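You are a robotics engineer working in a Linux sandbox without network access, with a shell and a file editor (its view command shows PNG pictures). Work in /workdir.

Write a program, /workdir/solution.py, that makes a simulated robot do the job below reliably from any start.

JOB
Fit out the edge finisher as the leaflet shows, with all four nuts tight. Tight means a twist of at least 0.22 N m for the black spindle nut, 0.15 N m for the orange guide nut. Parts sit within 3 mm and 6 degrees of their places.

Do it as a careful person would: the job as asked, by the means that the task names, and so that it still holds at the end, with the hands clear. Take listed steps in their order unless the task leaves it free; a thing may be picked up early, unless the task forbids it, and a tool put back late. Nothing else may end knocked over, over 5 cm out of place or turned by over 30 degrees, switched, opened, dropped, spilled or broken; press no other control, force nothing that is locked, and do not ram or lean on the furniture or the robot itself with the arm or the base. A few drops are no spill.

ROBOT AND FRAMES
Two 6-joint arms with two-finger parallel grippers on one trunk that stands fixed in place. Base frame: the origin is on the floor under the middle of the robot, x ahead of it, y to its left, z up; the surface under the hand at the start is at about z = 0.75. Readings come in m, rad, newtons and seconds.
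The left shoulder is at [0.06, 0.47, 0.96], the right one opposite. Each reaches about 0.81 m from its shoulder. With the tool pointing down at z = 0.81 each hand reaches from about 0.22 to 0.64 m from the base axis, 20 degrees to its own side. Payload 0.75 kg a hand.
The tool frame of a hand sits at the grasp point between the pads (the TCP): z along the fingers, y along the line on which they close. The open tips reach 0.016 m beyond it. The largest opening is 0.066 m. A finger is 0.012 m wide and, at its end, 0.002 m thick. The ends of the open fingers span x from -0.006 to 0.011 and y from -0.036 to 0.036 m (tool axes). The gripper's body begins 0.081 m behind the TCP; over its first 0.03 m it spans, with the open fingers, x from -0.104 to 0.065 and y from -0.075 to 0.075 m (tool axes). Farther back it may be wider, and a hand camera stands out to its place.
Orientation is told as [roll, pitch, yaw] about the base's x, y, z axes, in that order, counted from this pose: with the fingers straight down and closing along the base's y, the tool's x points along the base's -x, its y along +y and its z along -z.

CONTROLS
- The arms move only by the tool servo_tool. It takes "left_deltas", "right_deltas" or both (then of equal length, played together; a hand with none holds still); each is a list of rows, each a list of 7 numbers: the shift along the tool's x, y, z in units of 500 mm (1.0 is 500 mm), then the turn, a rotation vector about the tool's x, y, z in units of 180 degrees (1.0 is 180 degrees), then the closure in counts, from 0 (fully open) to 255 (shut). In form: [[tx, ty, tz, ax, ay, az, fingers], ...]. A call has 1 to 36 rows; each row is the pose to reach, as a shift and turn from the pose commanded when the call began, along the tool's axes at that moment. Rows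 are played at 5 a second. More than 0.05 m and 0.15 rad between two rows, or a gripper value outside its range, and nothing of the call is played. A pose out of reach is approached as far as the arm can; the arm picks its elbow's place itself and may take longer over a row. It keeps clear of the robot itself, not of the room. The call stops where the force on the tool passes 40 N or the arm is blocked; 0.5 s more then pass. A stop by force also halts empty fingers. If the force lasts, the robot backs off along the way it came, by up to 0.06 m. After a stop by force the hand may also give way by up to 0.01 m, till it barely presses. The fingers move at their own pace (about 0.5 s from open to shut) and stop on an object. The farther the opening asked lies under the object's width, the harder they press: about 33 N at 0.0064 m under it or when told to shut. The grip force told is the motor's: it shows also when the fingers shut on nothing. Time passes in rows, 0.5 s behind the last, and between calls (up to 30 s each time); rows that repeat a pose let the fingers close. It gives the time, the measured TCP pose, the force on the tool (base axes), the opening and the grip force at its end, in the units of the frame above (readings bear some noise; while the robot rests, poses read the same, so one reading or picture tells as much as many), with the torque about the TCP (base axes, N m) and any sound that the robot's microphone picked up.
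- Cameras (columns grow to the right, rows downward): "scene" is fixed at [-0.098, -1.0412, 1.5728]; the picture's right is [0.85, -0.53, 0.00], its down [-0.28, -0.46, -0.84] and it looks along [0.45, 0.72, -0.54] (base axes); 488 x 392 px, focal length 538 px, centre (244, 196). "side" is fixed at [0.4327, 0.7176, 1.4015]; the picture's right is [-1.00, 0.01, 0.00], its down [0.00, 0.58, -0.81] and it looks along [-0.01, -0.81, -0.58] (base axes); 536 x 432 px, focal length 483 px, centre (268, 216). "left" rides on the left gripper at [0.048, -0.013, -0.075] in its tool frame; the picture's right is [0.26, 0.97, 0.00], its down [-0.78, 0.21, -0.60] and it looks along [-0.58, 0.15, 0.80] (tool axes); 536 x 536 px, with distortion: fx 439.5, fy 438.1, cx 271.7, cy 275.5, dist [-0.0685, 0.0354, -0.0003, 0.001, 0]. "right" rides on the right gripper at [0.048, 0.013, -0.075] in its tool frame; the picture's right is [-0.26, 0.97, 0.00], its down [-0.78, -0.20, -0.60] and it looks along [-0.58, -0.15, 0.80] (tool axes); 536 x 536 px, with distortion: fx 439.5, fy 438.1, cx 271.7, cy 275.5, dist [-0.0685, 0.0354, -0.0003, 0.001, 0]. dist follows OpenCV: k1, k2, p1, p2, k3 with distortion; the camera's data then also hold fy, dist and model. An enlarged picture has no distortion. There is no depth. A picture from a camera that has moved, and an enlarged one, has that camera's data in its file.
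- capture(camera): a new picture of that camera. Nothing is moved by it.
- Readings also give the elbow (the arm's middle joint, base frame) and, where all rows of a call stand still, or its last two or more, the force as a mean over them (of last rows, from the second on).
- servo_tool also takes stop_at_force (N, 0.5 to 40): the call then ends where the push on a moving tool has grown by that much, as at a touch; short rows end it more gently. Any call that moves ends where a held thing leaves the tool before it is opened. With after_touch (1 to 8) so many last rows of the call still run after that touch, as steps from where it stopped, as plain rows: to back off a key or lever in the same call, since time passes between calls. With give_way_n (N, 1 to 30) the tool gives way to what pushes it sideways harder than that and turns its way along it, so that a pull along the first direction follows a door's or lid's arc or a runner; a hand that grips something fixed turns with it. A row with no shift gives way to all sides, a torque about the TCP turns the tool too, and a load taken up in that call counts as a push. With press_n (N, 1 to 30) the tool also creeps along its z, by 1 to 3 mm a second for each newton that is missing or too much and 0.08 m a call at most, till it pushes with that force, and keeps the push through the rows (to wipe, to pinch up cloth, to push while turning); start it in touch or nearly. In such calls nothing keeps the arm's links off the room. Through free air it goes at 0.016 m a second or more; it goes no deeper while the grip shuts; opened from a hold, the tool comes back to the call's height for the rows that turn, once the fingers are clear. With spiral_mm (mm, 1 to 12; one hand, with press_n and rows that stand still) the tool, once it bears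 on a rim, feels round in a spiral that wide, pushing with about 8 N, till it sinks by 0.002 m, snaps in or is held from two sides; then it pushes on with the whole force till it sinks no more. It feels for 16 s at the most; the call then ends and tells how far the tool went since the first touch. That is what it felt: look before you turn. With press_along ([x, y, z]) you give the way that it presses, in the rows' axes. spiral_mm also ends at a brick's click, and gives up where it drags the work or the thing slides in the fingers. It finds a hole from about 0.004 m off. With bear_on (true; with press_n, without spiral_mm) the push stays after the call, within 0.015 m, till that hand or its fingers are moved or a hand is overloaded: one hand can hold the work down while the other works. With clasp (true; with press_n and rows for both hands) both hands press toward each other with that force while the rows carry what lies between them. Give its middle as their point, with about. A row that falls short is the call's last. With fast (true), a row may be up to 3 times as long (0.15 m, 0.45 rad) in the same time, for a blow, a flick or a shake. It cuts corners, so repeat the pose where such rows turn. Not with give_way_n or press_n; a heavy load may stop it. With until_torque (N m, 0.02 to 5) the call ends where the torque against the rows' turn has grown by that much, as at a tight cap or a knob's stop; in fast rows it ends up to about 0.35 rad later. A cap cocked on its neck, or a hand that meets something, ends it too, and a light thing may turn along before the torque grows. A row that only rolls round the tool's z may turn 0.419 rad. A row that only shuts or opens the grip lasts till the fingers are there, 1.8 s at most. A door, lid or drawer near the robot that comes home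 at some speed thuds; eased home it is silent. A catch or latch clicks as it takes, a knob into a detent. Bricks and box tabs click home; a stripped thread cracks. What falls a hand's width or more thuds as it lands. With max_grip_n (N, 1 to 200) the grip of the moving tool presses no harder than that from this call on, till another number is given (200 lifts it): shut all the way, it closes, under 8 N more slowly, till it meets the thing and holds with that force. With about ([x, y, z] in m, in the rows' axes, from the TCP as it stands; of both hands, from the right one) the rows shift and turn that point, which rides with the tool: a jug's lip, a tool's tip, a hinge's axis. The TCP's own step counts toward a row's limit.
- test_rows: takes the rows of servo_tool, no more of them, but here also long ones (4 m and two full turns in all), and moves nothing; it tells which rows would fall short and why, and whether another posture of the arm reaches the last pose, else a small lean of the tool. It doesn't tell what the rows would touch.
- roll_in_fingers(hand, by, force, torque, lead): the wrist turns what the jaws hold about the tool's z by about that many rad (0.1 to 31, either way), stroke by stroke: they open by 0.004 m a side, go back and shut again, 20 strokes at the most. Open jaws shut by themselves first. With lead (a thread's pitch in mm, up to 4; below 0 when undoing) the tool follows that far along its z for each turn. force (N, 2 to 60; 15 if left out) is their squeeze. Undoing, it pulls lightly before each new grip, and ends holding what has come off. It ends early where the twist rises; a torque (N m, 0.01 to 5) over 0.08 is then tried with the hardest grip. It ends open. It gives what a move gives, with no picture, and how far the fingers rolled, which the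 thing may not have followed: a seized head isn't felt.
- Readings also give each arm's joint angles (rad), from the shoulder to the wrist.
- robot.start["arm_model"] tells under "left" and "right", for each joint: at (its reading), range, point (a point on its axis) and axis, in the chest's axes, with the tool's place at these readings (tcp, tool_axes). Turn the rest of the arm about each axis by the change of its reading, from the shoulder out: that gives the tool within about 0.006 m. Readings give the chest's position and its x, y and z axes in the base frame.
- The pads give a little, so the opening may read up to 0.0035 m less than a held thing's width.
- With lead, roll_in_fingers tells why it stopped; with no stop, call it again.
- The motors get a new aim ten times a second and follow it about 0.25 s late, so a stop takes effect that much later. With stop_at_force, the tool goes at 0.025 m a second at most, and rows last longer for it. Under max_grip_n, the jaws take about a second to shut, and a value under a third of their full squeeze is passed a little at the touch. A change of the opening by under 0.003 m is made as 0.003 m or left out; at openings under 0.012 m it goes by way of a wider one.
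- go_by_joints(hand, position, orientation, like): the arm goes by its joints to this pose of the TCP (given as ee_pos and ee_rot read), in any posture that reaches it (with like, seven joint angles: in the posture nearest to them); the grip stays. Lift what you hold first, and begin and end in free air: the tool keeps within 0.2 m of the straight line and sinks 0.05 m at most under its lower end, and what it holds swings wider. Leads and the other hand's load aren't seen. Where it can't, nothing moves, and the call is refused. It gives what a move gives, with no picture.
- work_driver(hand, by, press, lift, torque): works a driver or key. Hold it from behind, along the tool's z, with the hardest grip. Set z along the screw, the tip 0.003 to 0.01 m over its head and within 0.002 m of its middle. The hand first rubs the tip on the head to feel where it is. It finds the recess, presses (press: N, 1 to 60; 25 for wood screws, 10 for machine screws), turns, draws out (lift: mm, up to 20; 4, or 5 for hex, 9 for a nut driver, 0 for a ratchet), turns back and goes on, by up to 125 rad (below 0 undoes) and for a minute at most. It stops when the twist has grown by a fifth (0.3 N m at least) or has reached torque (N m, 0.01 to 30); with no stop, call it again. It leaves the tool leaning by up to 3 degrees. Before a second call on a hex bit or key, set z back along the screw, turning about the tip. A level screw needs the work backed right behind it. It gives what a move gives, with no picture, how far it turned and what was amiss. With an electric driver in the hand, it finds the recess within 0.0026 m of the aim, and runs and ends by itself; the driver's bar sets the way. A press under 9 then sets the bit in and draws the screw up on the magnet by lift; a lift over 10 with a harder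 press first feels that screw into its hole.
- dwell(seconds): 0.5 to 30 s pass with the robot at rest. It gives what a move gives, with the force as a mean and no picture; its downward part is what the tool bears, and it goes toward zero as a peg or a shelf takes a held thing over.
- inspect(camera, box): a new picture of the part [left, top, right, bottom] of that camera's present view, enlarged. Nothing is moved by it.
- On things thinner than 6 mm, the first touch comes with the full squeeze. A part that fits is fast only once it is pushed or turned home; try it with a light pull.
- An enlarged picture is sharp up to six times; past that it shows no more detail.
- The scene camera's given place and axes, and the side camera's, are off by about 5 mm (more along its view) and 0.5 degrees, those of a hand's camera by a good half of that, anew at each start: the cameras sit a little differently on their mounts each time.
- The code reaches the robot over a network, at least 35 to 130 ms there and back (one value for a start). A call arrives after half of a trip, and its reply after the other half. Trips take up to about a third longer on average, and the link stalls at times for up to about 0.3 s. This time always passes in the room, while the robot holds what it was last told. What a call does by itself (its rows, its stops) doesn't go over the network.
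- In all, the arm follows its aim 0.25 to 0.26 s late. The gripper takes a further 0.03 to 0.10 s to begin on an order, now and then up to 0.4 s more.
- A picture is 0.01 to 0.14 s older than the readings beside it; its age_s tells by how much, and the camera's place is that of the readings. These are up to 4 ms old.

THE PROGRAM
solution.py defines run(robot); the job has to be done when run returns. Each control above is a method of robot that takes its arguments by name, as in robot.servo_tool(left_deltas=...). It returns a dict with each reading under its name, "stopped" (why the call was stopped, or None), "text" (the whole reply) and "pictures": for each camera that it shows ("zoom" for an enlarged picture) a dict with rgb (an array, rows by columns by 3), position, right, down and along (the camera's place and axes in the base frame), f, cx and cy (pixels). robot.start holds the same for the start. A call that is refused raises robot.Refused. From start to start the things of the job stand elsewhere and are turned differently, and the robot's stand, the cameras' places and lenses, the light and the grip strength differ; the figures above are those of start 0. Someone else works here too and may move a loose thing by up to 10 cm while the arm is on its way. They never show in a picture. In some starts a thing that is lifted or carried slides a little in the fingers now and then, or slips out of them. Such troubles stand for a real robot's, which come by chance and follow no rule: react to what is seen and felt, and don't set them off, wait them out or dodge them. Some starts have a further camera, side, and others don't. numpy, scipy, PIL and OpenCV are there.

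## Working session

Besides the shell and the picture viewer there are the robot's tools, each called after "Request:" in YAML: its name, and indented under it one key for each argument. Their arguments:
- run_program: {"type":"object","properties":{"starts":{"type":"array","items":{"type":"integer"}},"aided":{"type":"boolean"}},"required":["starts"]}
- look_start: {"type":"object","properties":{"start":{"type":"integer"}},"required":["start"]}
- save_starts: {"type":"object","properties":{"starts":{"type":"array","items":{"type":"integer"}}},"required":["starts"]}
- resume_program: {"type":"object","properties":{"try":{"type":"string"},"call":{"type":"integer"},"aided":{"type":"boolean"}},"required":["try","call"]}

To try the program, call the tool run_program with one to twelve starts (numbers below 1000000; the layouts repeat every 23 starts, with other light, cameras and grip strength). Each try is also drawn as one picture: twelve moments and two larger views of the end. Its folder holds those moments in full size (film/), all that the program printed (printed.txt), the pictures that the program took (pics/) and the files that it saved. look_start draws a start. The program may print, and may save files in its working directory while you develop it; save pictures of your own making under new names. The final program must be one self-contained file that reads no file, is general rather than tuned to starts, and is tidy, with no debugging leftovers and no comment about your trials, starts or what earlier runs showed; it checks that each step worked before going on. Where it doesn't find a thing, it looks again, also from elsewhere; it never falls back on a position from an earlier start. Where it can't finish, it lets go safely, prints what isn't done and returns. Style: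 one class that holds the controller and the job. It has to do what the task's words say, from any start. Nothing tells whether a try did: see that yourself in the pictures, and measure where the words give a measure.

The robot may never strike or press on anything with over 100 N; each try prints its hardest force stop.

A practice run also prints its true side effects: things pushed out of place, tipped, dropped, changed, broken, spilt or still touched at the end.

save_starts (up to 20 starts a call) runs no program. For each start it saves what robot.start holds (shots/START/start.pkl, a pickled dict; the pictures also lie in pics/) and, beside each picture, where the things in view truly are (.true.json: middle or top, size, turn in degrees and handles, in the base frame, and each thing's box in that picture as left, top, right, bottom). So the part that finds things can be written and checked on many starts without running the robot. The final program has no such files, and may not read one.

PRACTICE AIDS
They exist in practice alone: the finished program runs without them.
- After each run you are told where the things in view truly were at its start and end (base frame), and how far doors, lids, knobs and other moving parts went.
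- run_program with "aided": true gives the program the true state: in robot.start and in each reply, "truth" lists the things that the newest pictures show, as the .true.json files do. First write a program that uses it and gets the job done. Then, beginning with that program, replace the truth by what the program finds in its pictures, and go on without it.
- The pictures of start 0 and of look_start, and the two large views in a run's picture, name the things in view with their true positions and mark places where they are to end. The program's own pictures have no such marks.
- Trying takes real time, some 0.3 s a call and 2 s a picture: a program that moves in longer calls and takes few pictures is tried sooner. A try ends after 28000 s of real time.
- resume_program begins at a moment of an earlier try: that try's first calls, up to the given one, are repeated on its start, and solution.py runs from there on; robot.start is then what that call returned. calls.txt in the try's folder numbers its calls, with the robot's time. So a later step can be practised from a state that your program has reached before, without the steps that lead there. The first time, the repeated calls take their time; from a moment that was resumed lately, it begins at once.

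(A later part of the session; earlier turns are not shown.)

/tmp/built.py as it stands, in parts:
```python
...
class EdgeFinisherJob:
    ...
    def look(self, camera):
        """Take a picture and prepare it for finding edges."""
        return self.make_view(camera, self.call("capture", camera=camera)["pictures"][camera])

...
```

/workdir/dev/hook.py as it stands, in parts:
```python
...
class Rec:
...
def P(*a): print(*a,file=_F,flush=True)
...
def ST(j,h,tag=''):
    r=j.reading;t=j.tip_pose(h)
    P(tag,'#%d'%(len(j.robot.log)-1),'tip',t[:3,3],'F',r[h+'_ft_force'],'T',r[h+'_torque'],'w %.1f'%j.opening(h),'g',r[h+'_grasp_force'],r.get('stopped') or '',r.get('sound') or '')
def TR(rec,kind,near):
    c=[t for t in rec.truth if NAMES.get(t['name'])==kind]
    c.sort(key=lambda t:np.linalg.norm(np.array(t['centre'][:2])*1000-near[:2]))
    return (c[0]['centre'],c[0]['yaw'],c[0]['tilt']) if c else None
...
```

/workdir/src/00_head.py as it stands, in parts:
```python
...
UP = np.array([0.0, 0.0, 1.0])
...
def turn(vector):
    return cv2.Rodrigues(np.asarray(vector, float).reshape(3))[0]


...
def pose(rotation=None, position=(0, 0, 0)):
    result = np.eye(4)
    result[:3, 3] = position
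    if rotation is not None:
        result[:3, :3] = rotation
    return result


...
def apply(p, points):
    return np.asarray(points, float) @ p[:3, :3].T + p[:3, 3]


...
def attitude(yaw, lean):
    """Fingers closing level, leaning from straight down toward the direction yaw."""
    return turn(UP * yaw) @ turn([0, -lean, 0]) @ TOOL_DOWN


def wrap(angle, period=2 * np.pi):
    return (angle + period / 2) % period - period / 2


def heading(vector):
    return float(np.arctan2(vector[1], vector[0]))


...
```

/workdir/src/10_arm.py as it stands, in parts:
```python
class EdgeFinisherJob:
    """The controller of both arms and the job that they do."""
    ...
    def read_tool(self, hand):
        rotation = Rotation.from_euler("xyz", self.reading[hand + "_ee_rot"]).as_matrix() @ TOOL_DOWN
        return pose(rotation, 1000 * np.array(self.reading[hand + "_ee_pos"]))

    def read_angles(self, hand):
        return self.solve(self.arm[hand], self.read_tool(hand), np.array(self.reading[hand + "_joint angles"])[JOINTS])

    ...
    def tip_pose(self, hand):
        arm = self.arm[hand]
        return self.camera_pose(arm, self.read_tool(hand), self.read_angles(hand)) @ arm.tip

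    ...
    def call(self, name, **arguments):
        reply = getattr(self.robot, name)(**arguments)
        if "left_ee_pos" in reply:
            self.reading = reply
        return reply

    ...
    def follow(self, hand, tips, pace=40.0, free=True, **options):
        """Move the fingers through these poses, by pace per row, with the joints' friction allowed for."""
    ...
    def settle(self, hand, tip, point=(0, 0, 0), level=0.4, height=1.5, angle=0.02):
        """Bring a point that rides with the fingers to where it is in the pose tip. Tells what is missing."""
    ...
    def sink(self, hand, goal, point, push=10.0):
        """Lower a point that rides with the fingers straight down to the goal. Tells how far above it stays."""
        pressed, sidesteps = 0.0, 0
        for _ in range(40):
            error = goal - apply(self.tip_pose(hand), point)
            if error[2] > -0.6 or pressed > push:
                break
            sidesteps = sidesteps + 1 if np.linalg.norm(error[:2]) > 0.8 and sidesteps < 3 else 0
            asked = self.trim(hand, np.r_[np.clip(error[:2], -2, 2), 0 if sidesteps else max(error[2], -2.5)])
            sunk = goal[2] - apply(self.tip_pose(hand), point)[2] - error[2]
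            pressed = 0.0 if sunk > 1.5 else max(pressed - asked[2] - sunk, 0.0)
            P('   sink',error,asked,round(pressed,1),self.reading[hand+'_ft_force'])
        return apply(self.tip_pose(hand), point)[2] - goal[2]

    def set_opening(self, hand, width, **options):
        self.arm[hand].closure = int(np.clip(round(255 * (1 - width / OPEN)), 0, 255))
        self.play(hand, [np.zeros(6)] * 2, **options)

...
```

```bash
cd /workdir && cat src/20_fit.py src/30_parts.py
```

```text
    # -------------------------------------------------------------------------------------- pictures

    @staticmethod
    def given_pose(picture):
        axes = np.array([picture["right"], picture["down"], picture["along"]], float).T
        return pose(Rotation.from_matrix(axes).as_matrix(), 1000 * np.array(picture["position"]))

    def look(self, camera):
        """Take a picture and prepare it for finding edges."""
        return self.make_view(camera, self.call("capture", camera=camera)["pictures"][camera])

    def look_closely(self, hand, point, radius):
        """An enlarged picture of what lies round a point, given in the camera's frame."""
        plain = SimpleNamespace(picture=self.robot.start["pictures"][hand])
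        size = plain.picture["rgb"].shape[0]
        half = int(np.clip(plain.picture["f"] * radius / point[2], size / 10, size / 2))
        left, top = np.clip(self.pixels(plain, point) - half, 0, size - 2 * half).astype(int).tolist()
        reply = self.call("inspect", camera=hand, box=[left, top, left + 2 * half, top + 2 * half])
        return self.make_view(hand, reply["pictures"]["zoom"])

    def make_view(self, camera, picture):
        rgb = picture["rgb"].astype("f4")
        red, green, blue = cv2.split(rgb)
        pale = 0.7 * blue + 0.3 * green - 0.6 * np.maximum(red - blue, 0)
        lifted = 16 * np.sqrt(rgb + 6)
        grey = lifted.mean(2, keepdims=True)
        channels = cv2.GaussianBlur(np.dstack([pale, 0.58 * grey + 1.2 * (lifted - grey)]), (0, 0), 0.7)
        view = SimpleNamespace(picture=picture, rgb=rgb, channels=channels, hand=None,
                               blocked=np.zeros(pale.shape, bool), camera=self.given_pose(picture))
        if camera in HANDS:
            arm = self.arm[camera]
            view.hand, view.tool, view.angles = camera, view.camera @ inverse(arm.mount), self.read_angles(camera)
            view.camera = self.camera_pose(arm, view.tool, view.angles)
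            view.blocked = self.finger_mask(view, self.opening(camera))
        return view

    @staticmethod
    def pixels(view, points):
        """Where points, given in the camera's frame, lie in the picture."""
        picture = view.picture
        flat = points[..., :2] / np.maximum(points[..., 2:], 1.0)
        if "dist" in picture:
            k1, k2, p1, p2, k3 = picture["dist"]
            x, y = flat[..., 0], flat[..., 1]
            r2 = np.minimum(x * x + y * y, 1.5)
            gain = 1 + r2 * (k1 + r2 * (k2 + r2 * k3))
            flat = np.stack([x * gain + 2 * p1 * x * y + p2 * (r2 + 2 * x * x),
                             y * gain + 2 * p2 * x * y + p1 * (r2 + 2 * y * y)], -1)
        return flat * (picture["f"], picture.get("fy", picture["f"])) + (picture["cx"] - 0.5, picture["cy"] - 0.5)

    @staticmethod
    def in_sight(view, points, pixels):
        height, width = view.blocked.shape
        inside = (points[..., 2] > 15) & (pixels.min(-1) > 3) & (pixels[..., 0] < width - 4) & (pixels[..., 1] < height - 4)
        at = np.where(inside[..., None], pixels, 0).astype(int)
        return inside & ~view.blocked[at[..., 1], at[..., 0]]

    def project_edges(self, view, relative, points, tangents):
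        """Edge points in the camera's frame, their pixels and their outward normals in the picture."""
        seen = apply(relative, points)
        pixels = self.pixels(view, seen)
        step = self.pixels(view, apply(relative, points + 0.1 * tangents)) - pixels
        step /= np.linalg.norm(step, axis=1)[:, None] + 1e-12
        return seen, pixels, np.stack([-step[:, 1], step[:, 0]], 1)

    @staticmethod
    def scan(view, pixels, normals, polarity, span):
        """Offsets and strengths of the edges that cross each normal."""
        offsets = np.arange(-span - 1, span + 1.1, 0.5)
        line = pixels[:, None] + offsets[None, :, None] * normals[:, None]
        across = normals[:, None, ::-1] * (1, -1)
        profile = sum(sample(view.channels, line + k * across) for k in (-1, 0, 1)) / 3
        drop = profile[:, :-2] - profile[:, 2:]
        slope = np.where(polarity[:, None] == 0, np.linalg.norm(drop[..., 1:], axis=2), drop[..., 0] * polarity[:, None])
        before, here, after = slope[:, :-2], slope[:, 1:-1], slope[:, 2:]
        peak = (here > before) & (here >= after) & (here > 2.5)
        fine = 0.25 * (before - after) / np.minimum(before - 2 * here + after, -1e-6)
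        return offsets[2:-2] + np.where(peak, fine, 0), np.where(peak, here / (here + 10), 0)

    def seek(self, view, edges, guess, shifts, grain):
        """Score shifts of a thing, given in its own axes, by the contrast across its edges."""
        smooth = cv2.GaussianBlur(view.channels[..., 1:], (0, 0), grain)
        across, down = (cv2.Sobel(smooth, cv2.CV_32F, *order) * (grain / 4) for order in ((1, 0), (0, 1)))
        tensor = np.dstack([(across * across).sum(2), 2 * (across * down).sum(2), (down * down).sum(2)])
        points, tangents, _ = edges(inverse(guess)[:3, 3])
        seen, _, normals = self.project_edges(view, guess, points, tangents)
        seen = seen + (shifts @ guess[:3, :3].T)[:, None]
        pixels = self.pixels(view, seen)
        squares = np.stack([normals[:, 0] ** 2, normals[:, 0] * normals[:, 1], normals[:, 1] ** 2], 1)
        contrast = np.sqrt(np.maximum((sample(tensor, pixels) * squares).sum(2), 0))
        return np.where(self.in_sight(view, seen, pixels), contrast / (contrast + 12), 0.15).mean(1)

    def fit_edges(self, view, edges, guess, spread, span, start=None):
        """Fit a thing's pose in the camera's frame to the picture.

        edges(eye) gives its edge points as seen from a place in its own frame; spread is the doubt in
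        the guess, as six deviations or as a covariance, in its own axes.
        """
        prior = np.diag(1 / np.square(spread)) if np.ndim(spread) == 1 else np.linalg.inv(spread)
        fit = SimpleNamespace(pose=guess if start is None else start, support=0.0, share=0.0, information=0 * prior)
        for limit in [s for s in (30, 16, 9, 5) if s <= span] + [3, 2.5]:
            blur = 0.42 * limit if limit > 5 else 0.27 * limit
            points, tangents, polarity = edges(inverse(fit.pose)[:3, 3])
            seen, pixels, normals = self.project_edges(view, fit.pose, points, tangents)
            use = self.in_sight(view, seen, pixels)
            if use.sum() < 8:
                fit.support = fit.share = 0.0
                break
            points, pixels, normals = points[use], pixels[use], normals[use]
            offsets, strengths = self.scan(view, pixels, normals, polarity[use], limit)
            for _ in range(4):
                seen = apply(fit.pose, points)
                now = self.pixels(view, seen)
                gaps = offsets - ((now - pixels) * normals).sum(1)[:, None]
                votes = strengths * np.exp(-0.5 * (gaps / blur) ** 2)
                total = votes.sum(1)
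                weights, residuals = total / (total + 0.08), (votes * gaps).sum(1) / (total + 1e-9)
                rate = np.stack([((self.pixels(view, seen + 0.01 * axis) - now) * normals).sum(1) / 0.01
                                 for axis in fit.pose[:3, :3].T], 1)
                rate = np.hstack([rate, np.cross(points, rate)])
                fit.information = rate.T @ (rate * weights[:, None]) / blur ** 2
                pull = rate.T @ (weights * residuals) / blur ** 2 - prior @ difference(guess, fit.pose)
                fit.pose = fit.pose @ nudge(np.linalg.solve(fit.information + prior, pull))
            fit.support, fit.share = weights.sum(), weights.mean()
        return fit

    # --------------------------------------------------------------------------------------- fingers

    @staticmethod
    def finger_corners(width, side, rise):
        """The inner and outer corners of a finger's cross-section, this far above its end."""
        inner, outer = side * (width / 2 + 0.098 * rise), side * (width / 2 + 2.2 + 0.426 * rise)
        return np.array([[4.9 + 0.357 * rise, inner, -rise], [-4.9 - 0.357 * rise, inner, -rise],
                         [-4.9 - 0.205 * rise, outer, -rise], [4.9 + 0.205 * rise, outer, -rise]])

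    def finger_mask(self, view, width):
        mask = np.zeros(view.rgb.shape[:2], "u1")
        for side in (1, -1):
            corners = np.vstack([self.finger_corners(width, side, rise) for rise in range(0, 61, 10)])
            pixels = self.pixels(view, apply(self.arm[view.hand].tip, corners))
            cv2.fillConvexPoly(mask, cv2.convexHull(pixels.astype("i4")), 1)
        return cv2.dilate(mask, np.ones((9, 9), "u1")) > 0

    def finger_edges(self, width):
        edges = []
        for side in (1, -1):
            end, low, high = (self.finger_corners(width, side, rise) for rise in (0, 30, 45))
            for a, b, count in ((end[0], end[1], 6), (end[1], high[1], 24), (low[3], end[3], 24)):
                edges.append((segment(*(a, b)[::side], count), 0))
        return gather(edges)

    def find_fingers(self, hand):
        """Learn from their outlines where the fingers are in front of the camera."""
        arm = self.arm[hand]
        view = self.look(hand)
        arm.mount = inverse(self.read_tool(hand)) @ self.given_pose(view.picture)
        view.blocked[:] = False
        edges = self.finger_edges(self.opening(hand))
        guess = inverse(arm.mount) @ pose(None, TIP)
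        dark = cv2.GaussianBlur(np.log(view.rgb.max(2) + 10), (0, 0), 1.5)
        shifts = np.stack(np.meshgrid(*[np.arange(-8, 8.1, 1.0)] * 3), -1).reshape(-1, 3)
        seen, _, normals = self.project_edges(view, guess, *edges[:2])
        pixels = self.pixels(view, seen + shifts[:, None])
        contrast = np.clip(sample(dark, pixels + 5 * normals) - sample(dark, pixels - 5 * normals), -0.5, 0.8).mean(1)
        fit = self.fit_edges(view, lambda eye: edges, guess, [4, 4, 4, 0.005, 0.005, 0.005], 9,
                             shifted(guess, shifts[contrast.argmax()]))
        if fit.share > 0.6:
            arm.tip = fit.pose
        return fit.share > 0.6

    # --------------------------------------------------------------------------------------- machine

    def machine_edges(self, eye):
        """The edges of the machine that show from this place in its frame."""
        x, y = PLATE
        corners = [(x, -y, 0), (x, y, 0), (-x, y, 0), (-x, -y, 0)]
        groups = [[(segment(corners[i], corners[(i + 1) % 4], 40 if i % 2 else 60), 1) for i in range(4)]]
        solids = [None]
        for px, py, radius, height in POSTS.values():
            foot, first, _, second = cylinder_outline(eye, (px, py), radius - 0.1, 0, height - 1, 4)
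            groups.append([(foot, -1), (first, 0), (second, 0)])
            solids.append(((px, py), radius + 2, 0, height + 1))
        *centre, radius, height = ROUND_SOCKET
        groups.append([(edge, -1) for edge in cylinder_outline(eye, centre, radius, 0, height, 18)])
        solids.append((centre, radius + 2, 0, height + 1))
        *centre, half, height = SQUARE_SOCKET
        groups.append([(edge, -1) for edge in box_outline(eye, centre, half, 0, height, 4)[0]])
        solids.append((centre, 1.3 * half + 2, 0, height + 1))
        points, tangents, polarity = gather(sum(groups, []))
        owner = np.concatenate([np.full(sum(len(e[0]) for e, _ in group), i) for i, group in enumerate(groups)])
        shows = np.ones(len(points), bool)
        for i, solid in enumerate(solids):
            if solid:
                shows &= (owner == i) | ~hidden(points, eye, *solid)
        for part in self.fitted:
            for centre, radius, low, high in self.cylinders(part.kind, part.seat):
                shows &= ~hidden(points, eye, centre, radius + 2, low - 1, high + 1)
        return points[shows], tangents[shows], polarity[shows]

    @staticmethod
    def cylinders(kind, place):
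        """Upright cylinders that together cover a part."""
        radius, height = PARTS[kind][:2]
        spots = np.linspace(-1, 1, 15) * (GUIDE_HALF_LENGTH - 6) if kind == "guide" else [0]
        radius *= {"guide": 1.15, "wax": 1.35}.get(kind, 1)
        return [(apply(place, (x, 0, 0))[:2], radius, place[2, 3], place[2, 3] + height) for x in spots]

    def spot_machine(self, views):
        """Find the machine roughly: a plain pale plate of its size, whose edges then fit the pictures."""
        cell = 4.0
        xs, ys = np.arange(150, 800, cell), np.arange(-450, 450, cell)
        grid = np.stack([*np.meshgrid(xs, ys, indexing="ij"), np.full((len(xs), len(ys)), TABLE + PLATE_HEIGHT)], -1)
        pale = np.zeros(grid.shape[:2], "f4")
        for view in views:
            seen = apply(inverse(view.camera), grid)
            pixels = self.pixels(view, seen)
            red, green, blue = cv2.split(sample(view.rgb, pixels) + 1)
            lit = self.in_sight(view, seen, pixels) & (green > 70)
            if lit.sum() > 2000:
                wood = np.percentile((blue / red)[lit], 15)
                pale += lit * ((blue / red > 1.38 * wood) & (red / green > 0.85)) - 0.7 * (lit & (blue / red < 1.2 * wood))
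        a, b = np.meshgrid(*[np.arange(-45, 46) * cell] * 2, indexing="ij")
        yaws, scores = np.radians(np.arange(-30, 31, 3)), []
        for yaw in yaws:
            margin = np.maximum(np.abs(a * np.cos(yaw) + b * np.sin(yaw)) - PLATE[0],
                                np.abs(b * np.cos(yaw) - a * np.sin(yaw)) - PLATE[1])
            inside, band = margin < 0, (margin >= 0) & (margin < 24)
            kernel = (inside / inside.sum() - band / band.sum()).astype("f4")
            scores.append(cv2.filter2D(pale, -1, kernel, borderType=cv2.BORDER_CONSTANT))
        scores, best = np.array(scores), (0.0, None)
        for _ in range(5):
            k, i, j = np.unravel_index(scores.argmax(), scores.shape)
            scores[:, np.linalg.norm(grid - grid[i, j], axis=2) < 60] = -np.inf
            guess = pose(turn(UP * yaws[k]), grid[i, j])
            fits = [(view, self.fit_edges(view, self.machine_edges, inverse(view.camera) @ guess,
                                          [12, 12, 3, 0.01, 0.01, 0.06], 9)) for view in views if not view.hand]
            support = sum(fit.support for _, fit in fits) / len(fits)
            if support > best[0] and grid[i, j, 0] < REACH + 30:
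                view, fit = max(fits, key=lambda pair: pair[1].support)
                found = view.camera @ fit.pose
                best = (support, pose(turn(UP * heading(found[:, 0])), [*found[:2, 3], TABLE + PLATE_HEIGHT]))
        return best[1] if best[0] > 60 else None

    def search_machine(self, view):
        """Fit the machine in a picture whose camera pose is still some degrees in doubt."""
        guess = inverse(view.camera) @ self.machine
        smooth = cv2.GaussianBlur(view.channels[..., 0], (0, 0), 3)
        slopes = np.dstack([cv2.Sobel(smooth, cv2.CV_32F, *order) / 8 for order in ((1, 0), (0, 1))])
        points, tangents, polarity = self.machine_edges(inverse(guess)[:3, 3])
        tilts = np.stack(np.meshgrid(*[np.arange(-0.2, 0.201, 0.01)] * 2, [0]), -1).reshape(-1, 3)
        tilts = Rotation.from_rotvec(tilts).as_matrix()
        starts = []
        for roll in np.arange(-0.15, 0.151, 0.03):
            rolled = pose(turn(UP * roll)) @ guess
            seen, _, normals = self.project_edges(view, rolled, points, tangents)
            seen = seen @ tilts.transpose(0, 2, 1)
            pixels = self.pixels(view, seen)
            drop = -(sample(slopes, pixels) * normals).sum(2) * polarity
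            score = (np.tanh(drop / 4) * self.in_sight(view, seen, pixels)).sum(1)
            starts.append((score.max(), pose(tilts[score.argmax()]) @ rolled))
        starts.sort(key=lambda start: -start[0])
        fits = [self.fit_edges(view, self.machine_edges, guess, [50, 50, 50, 0.1, 0.1, 0.1], 16, start)
                for _, start in starts[:5]]
        return max(fits, key=lambda fit: fit.support)

    def calibrate(self):
        """Fit the arms' errors and the machine's place to all pictures of the machine so far."""
        arm_spread = np.r_[[2.0] * 3, [0.012] * 2, 0.02, 0.02, 0.02, 0.04, 0.04, 0.05, [3.0] * 3, [0.007] * 3]
        prior = 1 / np.r_[arm_spread, arm_spread, 50, 50, 0.5, 0.2] ** 2
        floor = np.diag(np.r_[[0.3] * 3, [0.001] * 3] ** 2)
        for _ in range(3):
            values = np.r_[self.arm["left"].errors, self.arm["right"].errors,
                           0, 0, self.machine[2, 3] - TABLE - PLATE_HEIGHT, 0]
            normal, pull = np.diag(prior), -prior * values
            for sighting in self.sightings:
                arm = self.arm[sighting.hand]
                camera = self.camera_pose(arm, sighting.tool, sighting.angles)
                _, axes, points = self.forward(arm, sighting.angles)
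                centre, rotation = self.machine[:3, 3], self.machine[:3, :3]
                turns = [(axis, points[0]) for axis in np.eye(3)[:2]] + list(zip(axes, points))
                rates = [np.r_[axis, 0, 0, 0] for axis in np.eye(3)]
                rates += [np.r_[np.cross(axis, centre - point), axis] for axis, point in turns]
                rates += [np.r_[axis, 0, 0, 0] for axis in camera[:3, :3].T]
                rates += [np.r_[np.cross(axis, centre - camera[:3, 3]), axis] for axis in camera[:3, :3].T]
                rate = np.zeros((len(prior), 6))
                first = 17 * HANDS.index(sighting.hand)
                rate[first:first + 17], rate[34:] = rates, -np.eye(6)[[0, 1, 2, 5]]
                rate = np.hstack([rate[:, :3] @ rotation, rate[:, 3:] @ rotation]).T
                error = -difference(self.machine, camera @ sighting.fit.pose)
                weight = np.linalg.inv(np.linalg.inv(sighting.fit.information + 1e-6 * np.eye(6)) + floor)
                sighting.misfit = error @ weight @ error
                weight /= 1 + sighting.misfit / 40 if sighting.weighed else 1
                normal += rate.T @ weight @ rate
                pull += rate.T @ weight @ error
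            step = np.linalg.solve(normal, pull)
            self.arm["left"].errors += step[:17]
            self.arm["right"].errors += step[17:34]
            self.machine = pose(turn(UP * step[37]) @ self.machine[:3, :3], self.machine[:3, 3] + step[34:37])
        for sighting in self.sightings:
            sighting.weighed = True

    def note_sighting(self, view, fit):
        self.sightings.append(SimpleNamespace(hand=view.hand, tool=view.tool, angles=view.angles, fit=fit, weighed=False))
        self.calibrate()
        view.camera = self.camera_pose(self.arm[view.hand], view.tool, view.angles)

    def viewpoint(self, hand, target, yaw, lean, height):
        """The fingers' pose at this height from which the camera has the target ahead of their ends."""
        camera = pose(attitude(yaw, lean)) @ inverse(self.arm[hand].tip)
        ray = camera[:3, :3] @ (0, -0.2, 1)
        position = np.asarray(target) + ray * (height + camera[2, 3] - target[2]) / ray[2] - camera[:3, 3]
        return pose(attitude(yaw, lean), position)

    def learn_arm(self, hand):
        """Look at the machine from several postures to learn where the hand truly is."""
        arm = self.arm[hand]
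        views, good = [], 0
        for yaw, lean, height in ((0.5, 0.0, 1010), (0.0, 0.0, 1000), (1.1, 0.1, 1000), (1.65, 0.15, 980), (0.8, -0.2, 975),
                                  (0.4, 0.35, 945), (-0.45, 0.15, 980), (0.75, 0.15, 950), (1.2, 0.35, 960)):
            self.follow(hand, [self.viewpoint(hand, self.machine[:3, 3], -arm.side * yaw, lean, height)])
            self.call("dwell", seconds=0.5)
            if not views and not self.find_fingers(hand):
                continue
            view = self.look(hand)
            views.append(view)
            if good < 2:
                fit = self.search_machine(view)
            else:
                fit = self.fit_edges(view, self.machine_edges, inverse(view.camera) @ self.machine, [8, 8, 8, 0.03, 0.03, 0.03], 16)
            if fit.share > 0.6 and fit.support > 70:
                self.note_sighting(view, fit)
                good += 1
        if good < 4:
            raise Setback(f"the {hand} hand's camera does not make out the machine")
        return views


    # ----------------------------------------------------------------------------------------- parts

    @staticmethod
    def part_edges(kind, eye):
        """The edges of a part that show from this place in its frame."""
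        shape, middle = PARTS[kind], np.zeros(2)
        if kind in ("wax", "guide"):
            half = (shape.face + (GUIDE_HALF_LENGTH - shape.radius) * (kind == "guide"), shape.face)
            edges = sum(box_outline(eye, middle, half, 0.3, shape.height - shape.drop, 3 if kind == "guide" else 1.5), [])
            edges += [arc((side * GUIDE_HOLE, 0), shape.mouth, shape.height, 0, 2 * np.pi, 24)
                      for side in (1, -1) if kind == "guide"]
            return gather([(edge, 0) for edge in edges])
        edges = [arc(middle, shape.face, shape.height, 0, 2 * np.pi, 60)]
        bevels = [(shape.rim, shape.drop, 1, 60)] if shape.rim else []
        if shape.mouth:
            edges.append(arc(middle, shape.mouth, shape.height, 0, 2 * np.pi, 30))
            bevels.append((shape.mouth - 0.7, 0.7, -1, 30))
        for radius, drop, sense, count in bevels:
            points, tangents = arc(middle, radius, shape.height - drop, 0, 2 * np.pi, count)
            shows = ((sense * np.cross(tangents, UP) + UP) * (eye - points)).sum(1) > 0
            edges.append((points[shows], tangents[shows]))
        if shape.height > 17:
            foot, first, _, second = cylinder_outline(eye, middle, shape.radius, shape.drop, shape.height - 3, 12)
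            edges += [foot, first, second]
        return gather([(edge, 0) for edge in edges])

    def fit_part(self, view, kind, guess, spread, reach=0.0, depth=0.0):
        """Fit a part to a picture, after a search this far to its sides and along the line of sight."""
        def edges(eye):
            return self.part_edges(kind, eye)

        starts = [guess]
        if reach:
            scale = view.picture["f"] / guess[2, 3]
            step = max(1.5 / scale, reach / 18)
            eye = inverse(guess)[:3, 3] - UP * PARTS[kind].height
            starts = []
            for nearer in lattice([depth], 2.0):
                shifts = lattice((reach, reach, 0), step) + nearer * eye / np.linalg.norm(eye)
                starts.append(guess @ pose(None, shifts[self.seek(view, edges, guess, shifts, 0.7 * step * scale).argmax()]))
        return max((self.fit_edges(view, edges, guess, spread, 5, start) for start in starts), key=lambda fit: fit.support)
```

```bash
cd /workdir && cat dev/mk.sh dev/hook.py dev/xlib.py dev/x3.py dev/off.py
```

```text
#!/bin/bash
cd /workdir; cat src/[0-8]*.py dev/hook.py "$@" > solution.py; python3 -m py_compile solution.py; date

import pickle, time, traceback
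class Rec:
    def __init__(s,robot):
        s._r=robot; s.start=robot.start; s.Refused=robot.Refused; s.log=[('start',{},robot.start)]; s.truth=robot.start.get('truth')
    def __getattr__(s,n):
        def f(**kw):
            r=getattr(s._r,n)(**kw)
            if r.get('pictures') and 'truth' in r: s.truth=r['truth']
            s.log.append((n,kw,r)); return r
        return f
_F=open('o.txt','w')
np.set_printoptions(linewidth=200,suppress=True,precision=2)
def P(*a): print(*a,file=_F,flush=True)
def run(robot):
    rec=Rec(robot); job=EdgeFinisherJob(rec)
    try: experiment(job,rec)
    except Exception: P(traceback.format_exc())
    pickle.dump(rec.log,open('log.pkl','wb'))
    pickle.dump({k:v for k,v in job.__dict__.items() if k!='robot' and not callable(v)},open('state.pkl','wb'))
NAMES={'steel collar':'collar','sanding drum':'drum','grooved burnisher':'burnisher','brass spacer':'spacer','felt buff':'felt','strap guide':'guide','beeswax stick':'wax','little gum jar':'jar','black spindle nut':'black nut','orange guide nut':'orange nut'}
def setup(j,hands=HANDS):
    for h in HANDS: j.park(h)
    j.machine=j.spot_machine([j.look(c) for c in ('scene','side')])
    for h in hands:
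        j.learn_arm(h);j.park(h)
def T0(rec,kind,near=None):
    c=[t for t in rec.start['truth'] if NAMES.get(t['name'])==kind]
    if near is not None: c.sort(key=lambda t:np.linalg.norm(np.array(t['centre'][:2])*1000-near))
    return np.array([c[0]['centre'][0]*1000,c[0]['centre'][1]*1000,TABLE])
def ST(j,h,tag=''):
    r=j.reading;t=j.tip_pose(h)
    P(tag,'#%d'%(len(j.robot.log)-1),'tip',t[:3,3],'F',r[h+'_ft_force'],'T',r[h+'_torque'],'w %.1f'%j.opening(h),'g',r[h+'_grasp_force'],r.get('stopped') or '',r.get('sound') or '')
def TR(rec,kind,near):
    c=[t for t in rec.truth if NAMES.get(t['name'])==kind]
    c.sort(key=lambda t:np.linalg.norm(np.array(t['centre'][:2])*1000-near[:2]))
    return (c[0]['centre'],c[0]['yaw'],c[0]['tilt']) if c else None
def overlay(j,view,rel,edges,name,scale=2):
    pts,tan,pol=edges(inverse(rel)[:3,3]);seen,px,n=j.project_edges(view,rel,pts,tan);ok=j.in_sight(view,seen,px)
    im=cv2.resize(view.rgb.astype('u1'),None,fx=scale,fy=scale,interpolation=cv2.INTER_CUBIC)
    for p in px[ok]: cv2.circle(im,tuple(((p+.5)*scale).astype(int).tolist()),1,(0,255,0),-1)
    if name: cv2.imwrite(name,im[...,::-1])
    return im
def rise(j,h,z=930):
    now=j.tip_pose(h);j.follow(h,[shifted(now,UP*(z-now[2,3]))])
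def tilt(p): return np.degrees(p[:2,2])
def xpick(j,rec,h,kind,near,yaw,lean,zg):
    sh=PARTS[kind];p=T0(rec,kind,near);R=attitude(yaw,lean)
    j.arm[h].closure=int(255*(1-min(66,2*sh.radius+16)/66))
    hov=pose(R,p+UP*(max(sh.height+12,30)))
    j.follow(h,[shifted(hov,UP*(930-hov[2,3])),hov],pace=30);j.call('dwell',seconds=.5)
    j.look('scene');t=TR(rec,kind,p);j.look('side');t2=TR(rec,kind,p);j.look(h)
    q=min([np.array([x[0][0]*1000,x[0][1]*1000,TABLE]) for x in (t,t2,TR(rec,kind,p)) if x],key=lambda q:np.linalg.norm(q-p))
    if np.linalg.norm(q-p)>5:
        P('moved',q);rise(j,h);hov=shifted(hov,q-p);p=q;j.follow(h,[shifted(hov,UP*(930-hov[2,3])),hov],pace=30);j.call('dwell',seconds=.5)
    v=j.look(h);f=j.fit_part(v,kind,inverse(v.camera)@pose(None,p),[6,6,.02,.001,.001,.001],12);part=v.camera@f.pose
    v=j.look_closely(h,apply(f.pose,UP*sh.height/2),sh.radius*1.3+sh.height*.3);f=j.fit_part(v,kind,f.pose,[1,1,.05,.001,.001,.001],1.5);part=v.camera@f.pose
    P('=====',kind,h,'lean',lean,'seen',part[:3,3]-p,'share %.2f'%f.share)
    overlay(j,v,f.pose,lambda e:j.part_edges(kind,e),'o_%03d.png'%len(rec.log))
    part=pose(None,part[:3,3])
    g=pose(R,part[:3,3]+UP*(sh.height/2)+R[:,2]*(sh.height/2-zg)/np.cos(lean))
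    j.follow(h,[shifted(g,UP*12)],pace=10);j.settle(h,shifted(g,UP*12),level=1,height=3)
    j.follow(h,[g],pace=5);e=j.settle(h,g,height=.8,level=.6);P('grasp err',e);ST(j,h,'before')
    def free(tag):
        g=inverse(j.tip_pose(h)@inverse(j.arm[h].tip))@part;v=j.look_closely(h,apply(g,UP*sh.height*.7),sh.radius*1.3+sh.height*.3)
        f=j.fit_part(v,kind,g,[3,3,3,.02,.02,.001],3,2);w=v.camera@f.pose;P(tag,'free',w[:3,3]-part[:3,3],tilt(w),'%.2f'%f.share);return w
    free('open')
    j.set_opening(h,0);part=free('closed');ST(j,h,'shut')
    held=inverse(j.tip_pose(h))@part
    def inhand(tag):
        nonlocal held
        g=j.arm[h].tip@held;v=j.look_closely(h,apply(g,UP*sh.height*.7),sh.radius*1.3+sh.height*.3);f=j.fit_part(v,kind,g,[2,2,.02,.003,.003,.001],1)
        new=inverse(j.arm[h].tip)@f.pose;d=difference(held,new);held=new;w=j.tip_pose(h)@held
        P(tag,'change',d[:3],np.degrees(d[3:5]),'share %.2f'%f.share,'tilt',tilt(w),'centre in tip',apply(held,UP*sh.height/2),TR(rec,kind,w[:3,3]))
        overlay(j,v,f.pose,lambda e:j.part_edges(kind,e),'o_%03d.png'%len(rec.log));return v,held
    inhand('gripped');rise(j,h);ST(j,h,'lifted');inhand('lifted')
    return inhand
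def xplace(j,rec,h,kind,inhand,post,seat,yaw,off=(0,0),release=True):
    sh=PARTS[kind];x,y,r,H=POSTS[post]
    def target(held,z):
        now=j.tip_pose(h);w=now@held
        ax=np.cross(w[:3,2],UP);R=turn(ax)@now[:3,:3];R=turn(UP*wrap(yaw-heading(R[:,1])+np.pi/2))@R
        return pose(R,apply(j.machine,(x+off[0],y+off[1],z))-R@held[:3,3])
    v,held=inhand('carry');t=target(held,H+8)
    j.follow(h,[shifted(t,UP*max(0,930-t[2,3])),t],pace=30);j.settle(h,t,held[:3,3],level=1,height=2)
    v,held=inhand('hover')
    w=inverse(j.machine)@j.tip_pose(h)@held
    j.fitted.append(SimpleNamespace(kind=kind,seat=w))
    v=j.look(h);f=j.fit_edges(v,j.machine_edges,inverse(v.camera)@j.machine,[.5,.5,.5,.001,.001,.001],9);m=v.camera@f.pose
    overlay(j,v,f.pose,j.machine_edges,'o_%03dm.png'%len(rec.log));j.fitted.pop()
    P('machine local',apply(m,(x,y,H))-apply(j.machine,(x,y,H)),np.degrees(difference(j.machine,m)[3:]),'share %.2f %d'%(f.share,f.support))
    t=target(held,H+3);P('settled',j.settle(h,t,held[:3,3],level=.3,height=1));ST(j,h,'over')
    def rep(tag):
        w=inverse(j.machine)@j.tip_pose(h)@held;ST(j,h,'%s part %s tilt %s'%(tag,w[:3,3]-(x,y,0),tilt(w)));return w[2,3]
    left=j.sink(h,apply(j.machine,(x+off[0],y+off[1],H-7)),held[:3,3]);rep('sunk');assert left<3 or not release
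    v,held=inhand('entered')
    if not release: return held
    j.follow(h,[shifted(t,UP*(seat+1-H-3))],pace=6,free=False);rep('low');v,held=inhand('low')
    j.set_opening(h,min(66,2*sh.radius+10));rep('open');rise(j,h);j.look(h);P(TR(rec,kind,apply(j.machine,(x,y,0))))
    j.fitted.append(SimpleNamespace(kind=kind,seat=pose(None,(x,y,seat))))
def experiment(j,rec):
    setup(j,['left']);h='left'
    yaw=heading(apply(j.machine,(12,50,0))-j.arm[h].shoulder)
    for kind,near,pyaw,lean,zg,seat in (('collar',(292,232),-.8,.2,3,0),('drum',(537,274),-.4,.2,15,9),('collar',(222,315),0,0,2,51)):
        ih=xpick(j,rec,h,kind,near,pyaw,lean,zg);xplace(j,rec,h,kind,ih,'short spindle',seat,yaw)
    ih=xpick(j,rec,h,'black nut',(327,358),-.4,0,4);held=xplace(j,rec,h,'black nut',ih,'short spindle',60,yaw,release=False)
    pickle.dump({k:v for k,v in j.__dict__.items() if k!='robot'},open('mid.pkl','wb'))
    for n in range(8):
        r=j.call('roll_in_fingers',hand=h,by=6.3,force=15,torque=0.3,lead=1.5);ST(j,h,'roll');P([l for l in r['text'].split('\n') if not l.startswith(('left_','right_','chest'))])
        j.look(h);P(TR(rec,'black nut',np.array([457,60])))
import sys,pickle,glob,types,numpy as np,cv2,time,json
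sys.path.insert(0,'/workdir/dev')
from mont import mont
np.set_printoptions(linewidth=200,suppress=True,precision=2)
_src=''.join(open(f).read() for f in sorted(glob.glob('/workdir/src/[0-8]*.py')))
open('/tmp/built.py','w').write(_src)
exec(compile(_src,'/tmp/built.py','exec'))
def job(start):
    return EdgeFinisherJob(SimpleNamespace(start=start,Refused=Exception))
def shot(s): return pickle.load(open(f'/workdir/shots/{s}/start.pkl','rb'))
def runlog(r): return pickle.load(open(glob.glob(f'/workdir/runs/{r:03d}_*/log.pkl')[0] if isinstance(r,int) else f'/workdir/runs/{r}/log.pkl','rb'))
def runstate(r): return pickle.load(open(glob.glob(f'/workdir/runs/{r:03d}_*/state.pkl')[0] if isinstance(r,int) else f'/workdir/runs/{r}/state.pkl','rb'))
def overlay(j,view,rel,edges,scale=1):
    pts,tan,pol=edges(inverse(rel)[:3,3]);seen,px,n=j.project_edges(view,rel,pts,tan);ok=j.in_sight(view,seen,px)
    im=cv2.resize(view.rgb.astype('u1'),None,fx=scale,fy=scale,interpolation=cv2.INTER_CUBIC)
    for p in px[ok]: cv2.circle(im,tuple(((p+.5)*scale).astype(int).tolist()),1,(0,255,0),-1)
    return im
def at(j,L,i):
    while 'left_ee_pos' not in L[i][2]: i-=1
    j.reading=L[i][2]
```

```bash
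cd /workdir && cat runs/022_start4/o.txt | tail -60; ls runs/022_start4 | head -50; tail -20 runs/022_start4/calls.txt
```

```text
settled [-0.23  0.13  0.48]
over #166 tip [450.29  58.76 878.71] F [-6.8, 7.0, -1.0] T [-0.05, -0.04, 0.02] w 30.9 g 32.6  
   sink [-0.23  0.13 -9.52] [ 0.72  1.13 -2.5 ] 1.9 [4.9, -5.1, 1.5]
   sink [-0.24  0.58 -8.9 ] [-0.64 -0.12 -1.  ] 0.0 [5.7, -6.5, 1.2]
   sink [ 0.55 -0.56 -4.46] [ 0.4   0.24 -5.17] 0.0 [4.5, -3.0, 2.1]
   sink [ 0.1   0.01 -2.51] [ 0.15  0.01 -2.83] 0.0 [4.2, -4.5, 1.8]
sunk part [-0.01  0.07 66.71] tilt [ 0.06 -0.07] #170 tip [450.05  58.97 868.9 ] F [4.2, -4.5, 1.8] T [0.17, 0.15, 0.0] w 30.9 g 32.9  
entered change [ 0.01  0.01 -0.  ] [ 0.02 -0.02] share 0.77 tilt [ 0.03 -0.07] centre in tip [-0.25 -0.04 -2.3 ] ([0.458, 0.059, 0.873], -167.0, 0)
low part [ 0.21  0.27 51.21] tilt [ 0.06 -0.12] #172 tip [450.26  59.17 853.4 ] F [0.0, 0.9, 14.5] T [0.23, 0.19, -0.01] w 30.9 g 33.3  
low change [0.01 0.   0.01] [-0.08 -0.02] share 0.71 tilt [ 0.11 -0.05] centre in tip [-0.26 -0.04 -2.31] ([0.457, 0.059, 0.858], -167.0, 0)
open part [-0.11  0.39 51.44] tilt [ 0.19 -0.13] #174 tip [449.93  59.3  853.63] F [1.2, -0.7, 0.2] T [0.01, 0.0, 0.0] w 41.9 g 0.0  
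([0.457, 0.06, 0.857], -167.0, 0)
moved [258. 321. 750.]
===== black nut left lean 0 seen [-7.88  0.03 -0.06] share 0.74
grasp err [-0.44  0.19  0.46]
before #193 tip [250.56 320.84 753.48] F [3.5, -2.9, -4.3] T [0.08, 0.17, 0.05] w 49.9 g 0.0  
open free [ 0.01  0.02 -0.14] [0.1  0.01] 0.78
closed free [-0.28  0.3   0.24] [ 0.21 -0.22] 0.75
shut #196 tip [249.81 321.24 753.86] F [3.9, -3.1, 0.5] T [0.07, 0.08, 0.02] w 32.2 g 33.1  
gripped change [-0.36 -0.08 -0.01] [0.02 0.11] share 0.74 tilt [ 0.32 -0.24] centre in tip [ 0.24 -0.13 -4.31] ([0.258, 0.322, 0.758], -4.0, 0)
lifted #198 tip [248.34 322.34 927.6 ] F [0.6, -1.4, -5.0] T [-0.06, -0.19, -0.01] w 32.2 g 33.0  
lifted change [ 0.03 -0.03 -0.  ] [-0.08  0.03] share 0.75 tilt [0.11 0.08] centre in tip [ 0.2  -0.14 -4.31] ([0.255, 0.323, 0.932], -4.0, 0)
carry change [ 0.   -0.01 -0.  ] [-0.05  0.  ] share 0.74 tilt [0.11 0.13] centre in tip [ 0.19 -0.14 -4.31] ([0.255, 0.323, 0.933], -4.0, 0)
hover change [-0.04  0.01 -0.01] [0.   0.06] share 0.67 tilt [-0.29  0.21] centre in tip [ 0.22 -0.15 -4.3 ] ([0.458, 0.059, 0.892], -28.0, 1)
machine local [-0.35 -0.03  0.12] [ 0.01 -0.01  0.  ] share 0.88 56
settled [-0.13 -0.02 -0.01]
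over #209 tip [450.65  58.59 880.7 ] F [-0.7, 1.7, -0.1] T [-0.08, -0.16, -0.02] w 32.2 g 33.1  
   sink [ -0.13  -0.02 -10.01] [-0.33  0.23 -2.5 ] 2.2 [4.2, -4.1, 2.4]
   sink [ 0.27 -0.12 -9.71] [ 1.77  1.38 -3.17] 0.0 [3.6, -4.6, 4.2]
   sink [-0.12 -0.   -7.61] [-1.62 -1.55 -2.5 ] 0.0 [8.9, -7.7, 8.9]
   sink [ 0.85 -0.93 -3.06] [ 0.   -0.03 -3.33] 3.3 [8.0, -6.9, 10.1]
   sink [ 0.83 -0.83 -3.02] [ 0.28  0.67 -2.  ] 5.3 [5.7, -4.8, 10.2]
   sink [ 0.79 -0.8  -2.99] [-0.01 -0.05 -1.67] 6.9 [5.7, -4.1, 13.1]
   sink [ 0.64 -0.75 -2.96] [-0.01  0.3  -4.  ] 10.7 [4.6, -4.6, 14.6]
sunk part [-0.56  0.76 69.8 ] tilt [0.03 0.03] #216 tip [449.94  59.36 873.5 ] F [4.6, -4.6, 14.6] T [0.26, 0.31, 0.05] w 32.1 g 33.1  
entered change [-0.07  0.04 -0.01] [0.   0.24] share 0.66 tilt [ 0.24 -0.07] centre in tip [ 0.28 -0.13 -4.29] ([0.457, 0.06, 0.879], -28.0, 0)
roll #218 tip [456.2   53.46 887.15] F [-1.8, 1.4, 0.1] T [0.09, 0.02, -0.01] w 0.0 g 6.5 the grip shut on nothing 
['time_s: 275.0', 'fingers rolled: 2.618', 'strokes: 2', 'stopped: the grip shut on nothing']
([0.457, 0.06, 0.878], -180.0, 0)
roll #220 tip [456.2   53.36 887.15] F [-1.3, 0.5, 1.1] T [0.11, 0.01, 0.02] w 0.0 g 5.6 the jaws are shut, and hold nothing 
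['time_s: 277.2', 'fingers rolled: 0.0', 'strokes: 0', 'stopped: the jaws are shut, and hold nothing']
([0.457, 0.06, 0.878], -180.0, 0)
roll #222 tip [456.3   53.36 887.15] F [-0.6, 1.0, 0.4] T [0.03, 0.04, 0.02] w 0.0 g 5.6 the jaws are shut, and hold nothing 
['time_s: 279.4', 'fingers rolled: 0.0', 'strokes: 0', 'stopped: the jaws are shut, and hold nothing']
([0.457, 0.06, 0.878], -180.0, 0)
roll #224 tip [456.32  53.23 887.04] F [-1.1, 1.1, -0.2] T [0.05, 0.01, 0.03] w 0.0 g 5.7 the jaws are shut, and hold nothing 
['time_s: 281.6', 'fingers rolled: 0.0', 'strokes: 0', 'stopped: the jaws are shut, and hold nothing']
([0.457, 0.06, 0.878], -180.0, 0)
roll #226 tip [456.39  53.2  887.04] F [-1.5, 1.4, 1.3] T [0.04, 0.0, 0.02] w 0.0 g 5.5 the jaws are shut, and hold nothing 
['time_s: 283.8', 'fingers rolled: 0.0', 'strokes: 0', 'stopped: the jaws are shut, and hold nothing']
([0.457, 0.06, 0.878], -180.0, 0)
roll #228 tip [456.39  53.2  886.94] F [-0.6, 1.2, 0.3] T [0.06, 0.0, -0.05] w 0.0 g 5.6 the jaws are shut, and hold nothing 
['time_s: 286.0', 'fingers rolled: 0.0', 'strokes: 0', 'stopped: the jaws are shut, and hold nothing']
([0.457, 0.06, 0.878], -180.0, 0)
roll #230 tip [456.39  53.2  886.94] F [0.3, 0.8, 1.2] T [0.04, 0.0, 0.01] w 0.0 g 6.1 the jaws are shut, and hold nothing 
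['time_s: 288.2', 'fingers rolled: 0.0', 'strokes: 0', 'stopped: the jaws are shut, and hold nothing']
([0.457, 0.06, 0.878], -180.0, 0)
roll #232 tip [456.39  53.1  886.84] F [-1.6, 1.2, 0.6] T [0.06, 0.02, 0.0] w 0.0 g 6.3 the jaws are shut, and hold nothing 
['time_s: 290.4', 'fingers rolled: 0.0', 'strokes: 0', 'stopped: the jaws are shut, and hold nothing']
([0.457, 0.06, 0.878], -180.0, 0)
calls.txt
film
film.png
log.pkl
mid.pkl
o.txt
o_041.png
o_053.png
o_055.png
o_056.png
o_059.png
o_060m.png
o_086.png
o_088.png
o_098.png
o_107.png
o_109.png
o_110.png
o_113.png
o_114m.png
o_134.png
o_136.png
o_146.png
o_153.png
o_155.png
o_156.png
o_162.png
o_163m.png
o_172.png
o_174.png
o_187.png
o_198.png
o_200.png
o_201.png
o_205.png
o_206m.png
o_218.png
pics
printed.txt
solution.py
state.pkl
214 226.5 s servo_tool
215 227.5 s servo_tool
216 228.5 s servo_tool
217 228.6 s inspect
218 275.0 s roll_in_fingers
219 275.1 s capture
220 277.2 s roll_in_fingers
221 277.3 s capture
222 279.4 s roll_in_fingers
223 279.5 s capture
224 281.6 s roll_in_fingers
225 281.7 s capture
226 283.8 s roll_in_fingers
227 283.9 s capture
228 286.0 s roll_in_fingers
229 286.1 s capture
230 288.2 s roll_in_fingers
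231 288.3 s capture
232 290.4 s roll_in_fingers
233 290.5 s capture
```

View /workdir/start0/pics/000_scene.png

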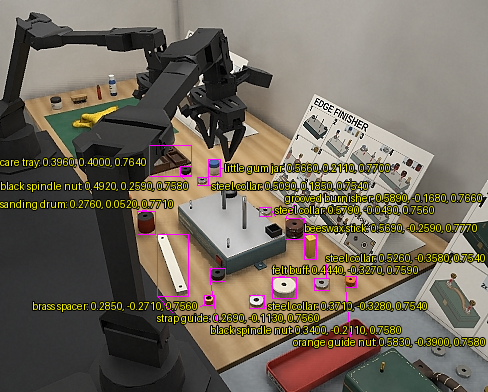

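```bash
cd /workdir && python3 - <<'E'
import re
s=open('dev/hook.py').read()
s=s.replace("""def run(robot):
    rec=Rec(robot); job=EdgeFinisherJob(rec)
""","""RESUME=None
def run(robot):
    rec=Rec(robot)
    if RESUME:
        job=EdgeFinisherJob.__new__(EdgeFinisherJob);job.__dict__.update(pickle.load(open(RESUME,'rb')));job.robot=rec
        job.reading=robot.start if 'left_ee_pos' in robot.start else job.reading
        rec.start=pickle.load(open(RESUME.rsplit('/',1)[0]+'/log.pkl','rb'))[0][2];rec.truth=rec.start.get('truth')
    else: job=EdgeFinisherJob(rec)
""")
s+='''def SAVE(j,name='mid.pkl'):
    pickle.dump({k:v for k,v in j.__dict__.items() if k!='robot'},open(name,'wb'));P('SAVED',name,'at call',len(j.robot.log)-1)
def TZ(j,h):
    return float(np.array(j.reading[h+'_torque'])@j.read_tool(h)[:3,2])
'''
open('dev/hook.py','w').write(s)
s=open('src/10_arm.py').read()
s=s.replace("            P('   sink',error,asked,round(pressed,1),self.reading[hand+'_ft_force'])\n","")
open('src/10_arm.py','w').write(s)
E
cat > dev/x6.py <<'E'
RESUME='/workdir/runs/022_start4/mid.pkl'
def experiment(j,rec):
    h='left';arm=j.arm[h];c=apply(j.machine,(12.2,50,0));y0=heading(c-arm.shoulder)
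    def tp(yaw,z): return pose(attitude(y0+yaw,0),c+UP*z)
    def rep(tag):
        j.look(h);ST(j,h,tag+' Tz %.2f roll %.2f lag %s'%(TZ(j,h),j.read_angles(h)[5],1000*arm.lag));P('      ',TR(rec,'black nut',c))
    rep('start')
    now=j.tip_pose(h)
    j.follow(h,[pose(turn(-UP*a)@now[:3,:3],now[:3,3]-UP*3) for a in np.linspace(0.1,2.5,10)],free=False,until_torque=.2);rep('first')
    z=73
    for n in range(10):
        j.set_opening(h,46);rep('opened')
        yaw=wrap(heading(j.tip_pose(h)[:,1])-np.pi/2-y0)
        j.follow(h,[tp(a,z) for a in np.linspace(yaw,2.5,10)]);P(j.settle(h,tp(2.5,z),level=.8,height=1))
        j.set_opening(h,0,max_grip_n=10);j.call('dwell',seconds=.5);rep('shut')
        s=j.follow(h,[tp(a,z) for a in np.linspace(2.4,-2.5,20)],free=False,until_torque=.1);rep('stroke')
        t=TR(rec,'black nut',c);z=t[0][2]*1000-879+73
        if s: break
    SAVE(j)
E
dev/mk.sh dev/x6.py
```

```text
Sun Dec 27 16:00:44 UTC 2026
```

Request:
resume_program:
  try: "022_start4"
  call: 216
  aided: true

```text
start 4: the program ran to its end; ended at 510 s after 105 calls; force stops 0; side effects: fin nut0 is still touched; picture: runs/023_start4/film.png
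truly, at the start (base frame, m): steel collar middle [0.292, 0.232, 0.754], turned 123.0 degrees; sanding drum middle [0.537, 0.274, 0.771], turned -158.0 degrees; steel collar middle [0.222, 0.315, 0.754], turned -121.0 degrees; steel collar middle [0.339, -0.15, 0.754], turned -97.0 degrees; grooved burnisher middle [0.336, 0.019, 0.766], turned 171.0 degrees; brass spacer middle [0.415, -0.317, 0.756], turned -12.0 degrees; felt buff middle [0.698, -0.209, 0.759], turned -83.0 degrees; steel collar middle [0.494, -0.183, 0.754], turned -91.0 degrees; strap guide middle [0.256, -0.13, 0.756], turned 92.0 degrees; beeswax stick middle [0.617, -0.217, 0.777], turned -55.0 degrees; little gum jar middle [0.344, 0.161, 0.77], turned 165.0 degrees; black spindle nut middle [0.327, 0.358, 0.758], turned 0.0 degrees; orange guide nut middle [0.355, 0.227, 0.758], turned -11.0 degrees; black spindle nut middle [0.336, -0.271, 0.758], turned 46.0 degrees; orange guide nut middle [0.309, -0.072, 0.758], turned 13.0 degrees; leaflet middle [0.736, 0.085, 0.883], turned -89.0 degrees
truly, at the end (base frame, m): steel collar middle [0.458, 0.06, 0.806], turned 121.0 degrees; sanding drum middle [0.457, 0.06, 0.832], turned 178.0 degrees; steel collar middle [0.457, 0.06, 0.857], turned -167.0 degrees; steel collar middle [0.339, -0.15, 0.754], turned -97.0 degrees; grooved burnisher middle [0.336, 0.019, 0.766], turned 171.0 degrees; brass spacer middle [0.415, -0.317, 0.756], turned -12.0 degrees; felt buff middle [0.698, -0.209, 0.759], turned -83.0 degrees; steel collar middle [0.494, -0.183, 0.754], turned -91.0 degrees; strap guide middle [0.256, -0.13, 0.756], turned 92.0 degrees; beeswax stick middle [0.617, -0.217, 0.777], turned -55.0 degrees; little gum jar middle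 [0.344, 0.161, 0.77], turned 165.0 degrees; black spindle nut middle [0.457, 0.06, 0.87], turned -30.0 degrees; orange guide nut middle [0.355, 0.227, 0.758], turned -11.0 degrees; black spindle nut middle [0.336, -0.271, 0.758], turned 46.0 degrees; orange guide nut middle [0.309, -0.072, 0.758], turned 13.0 degrees; leaflet middle [0.736, 0.085, 0.883], turned -89.0 degrees
```

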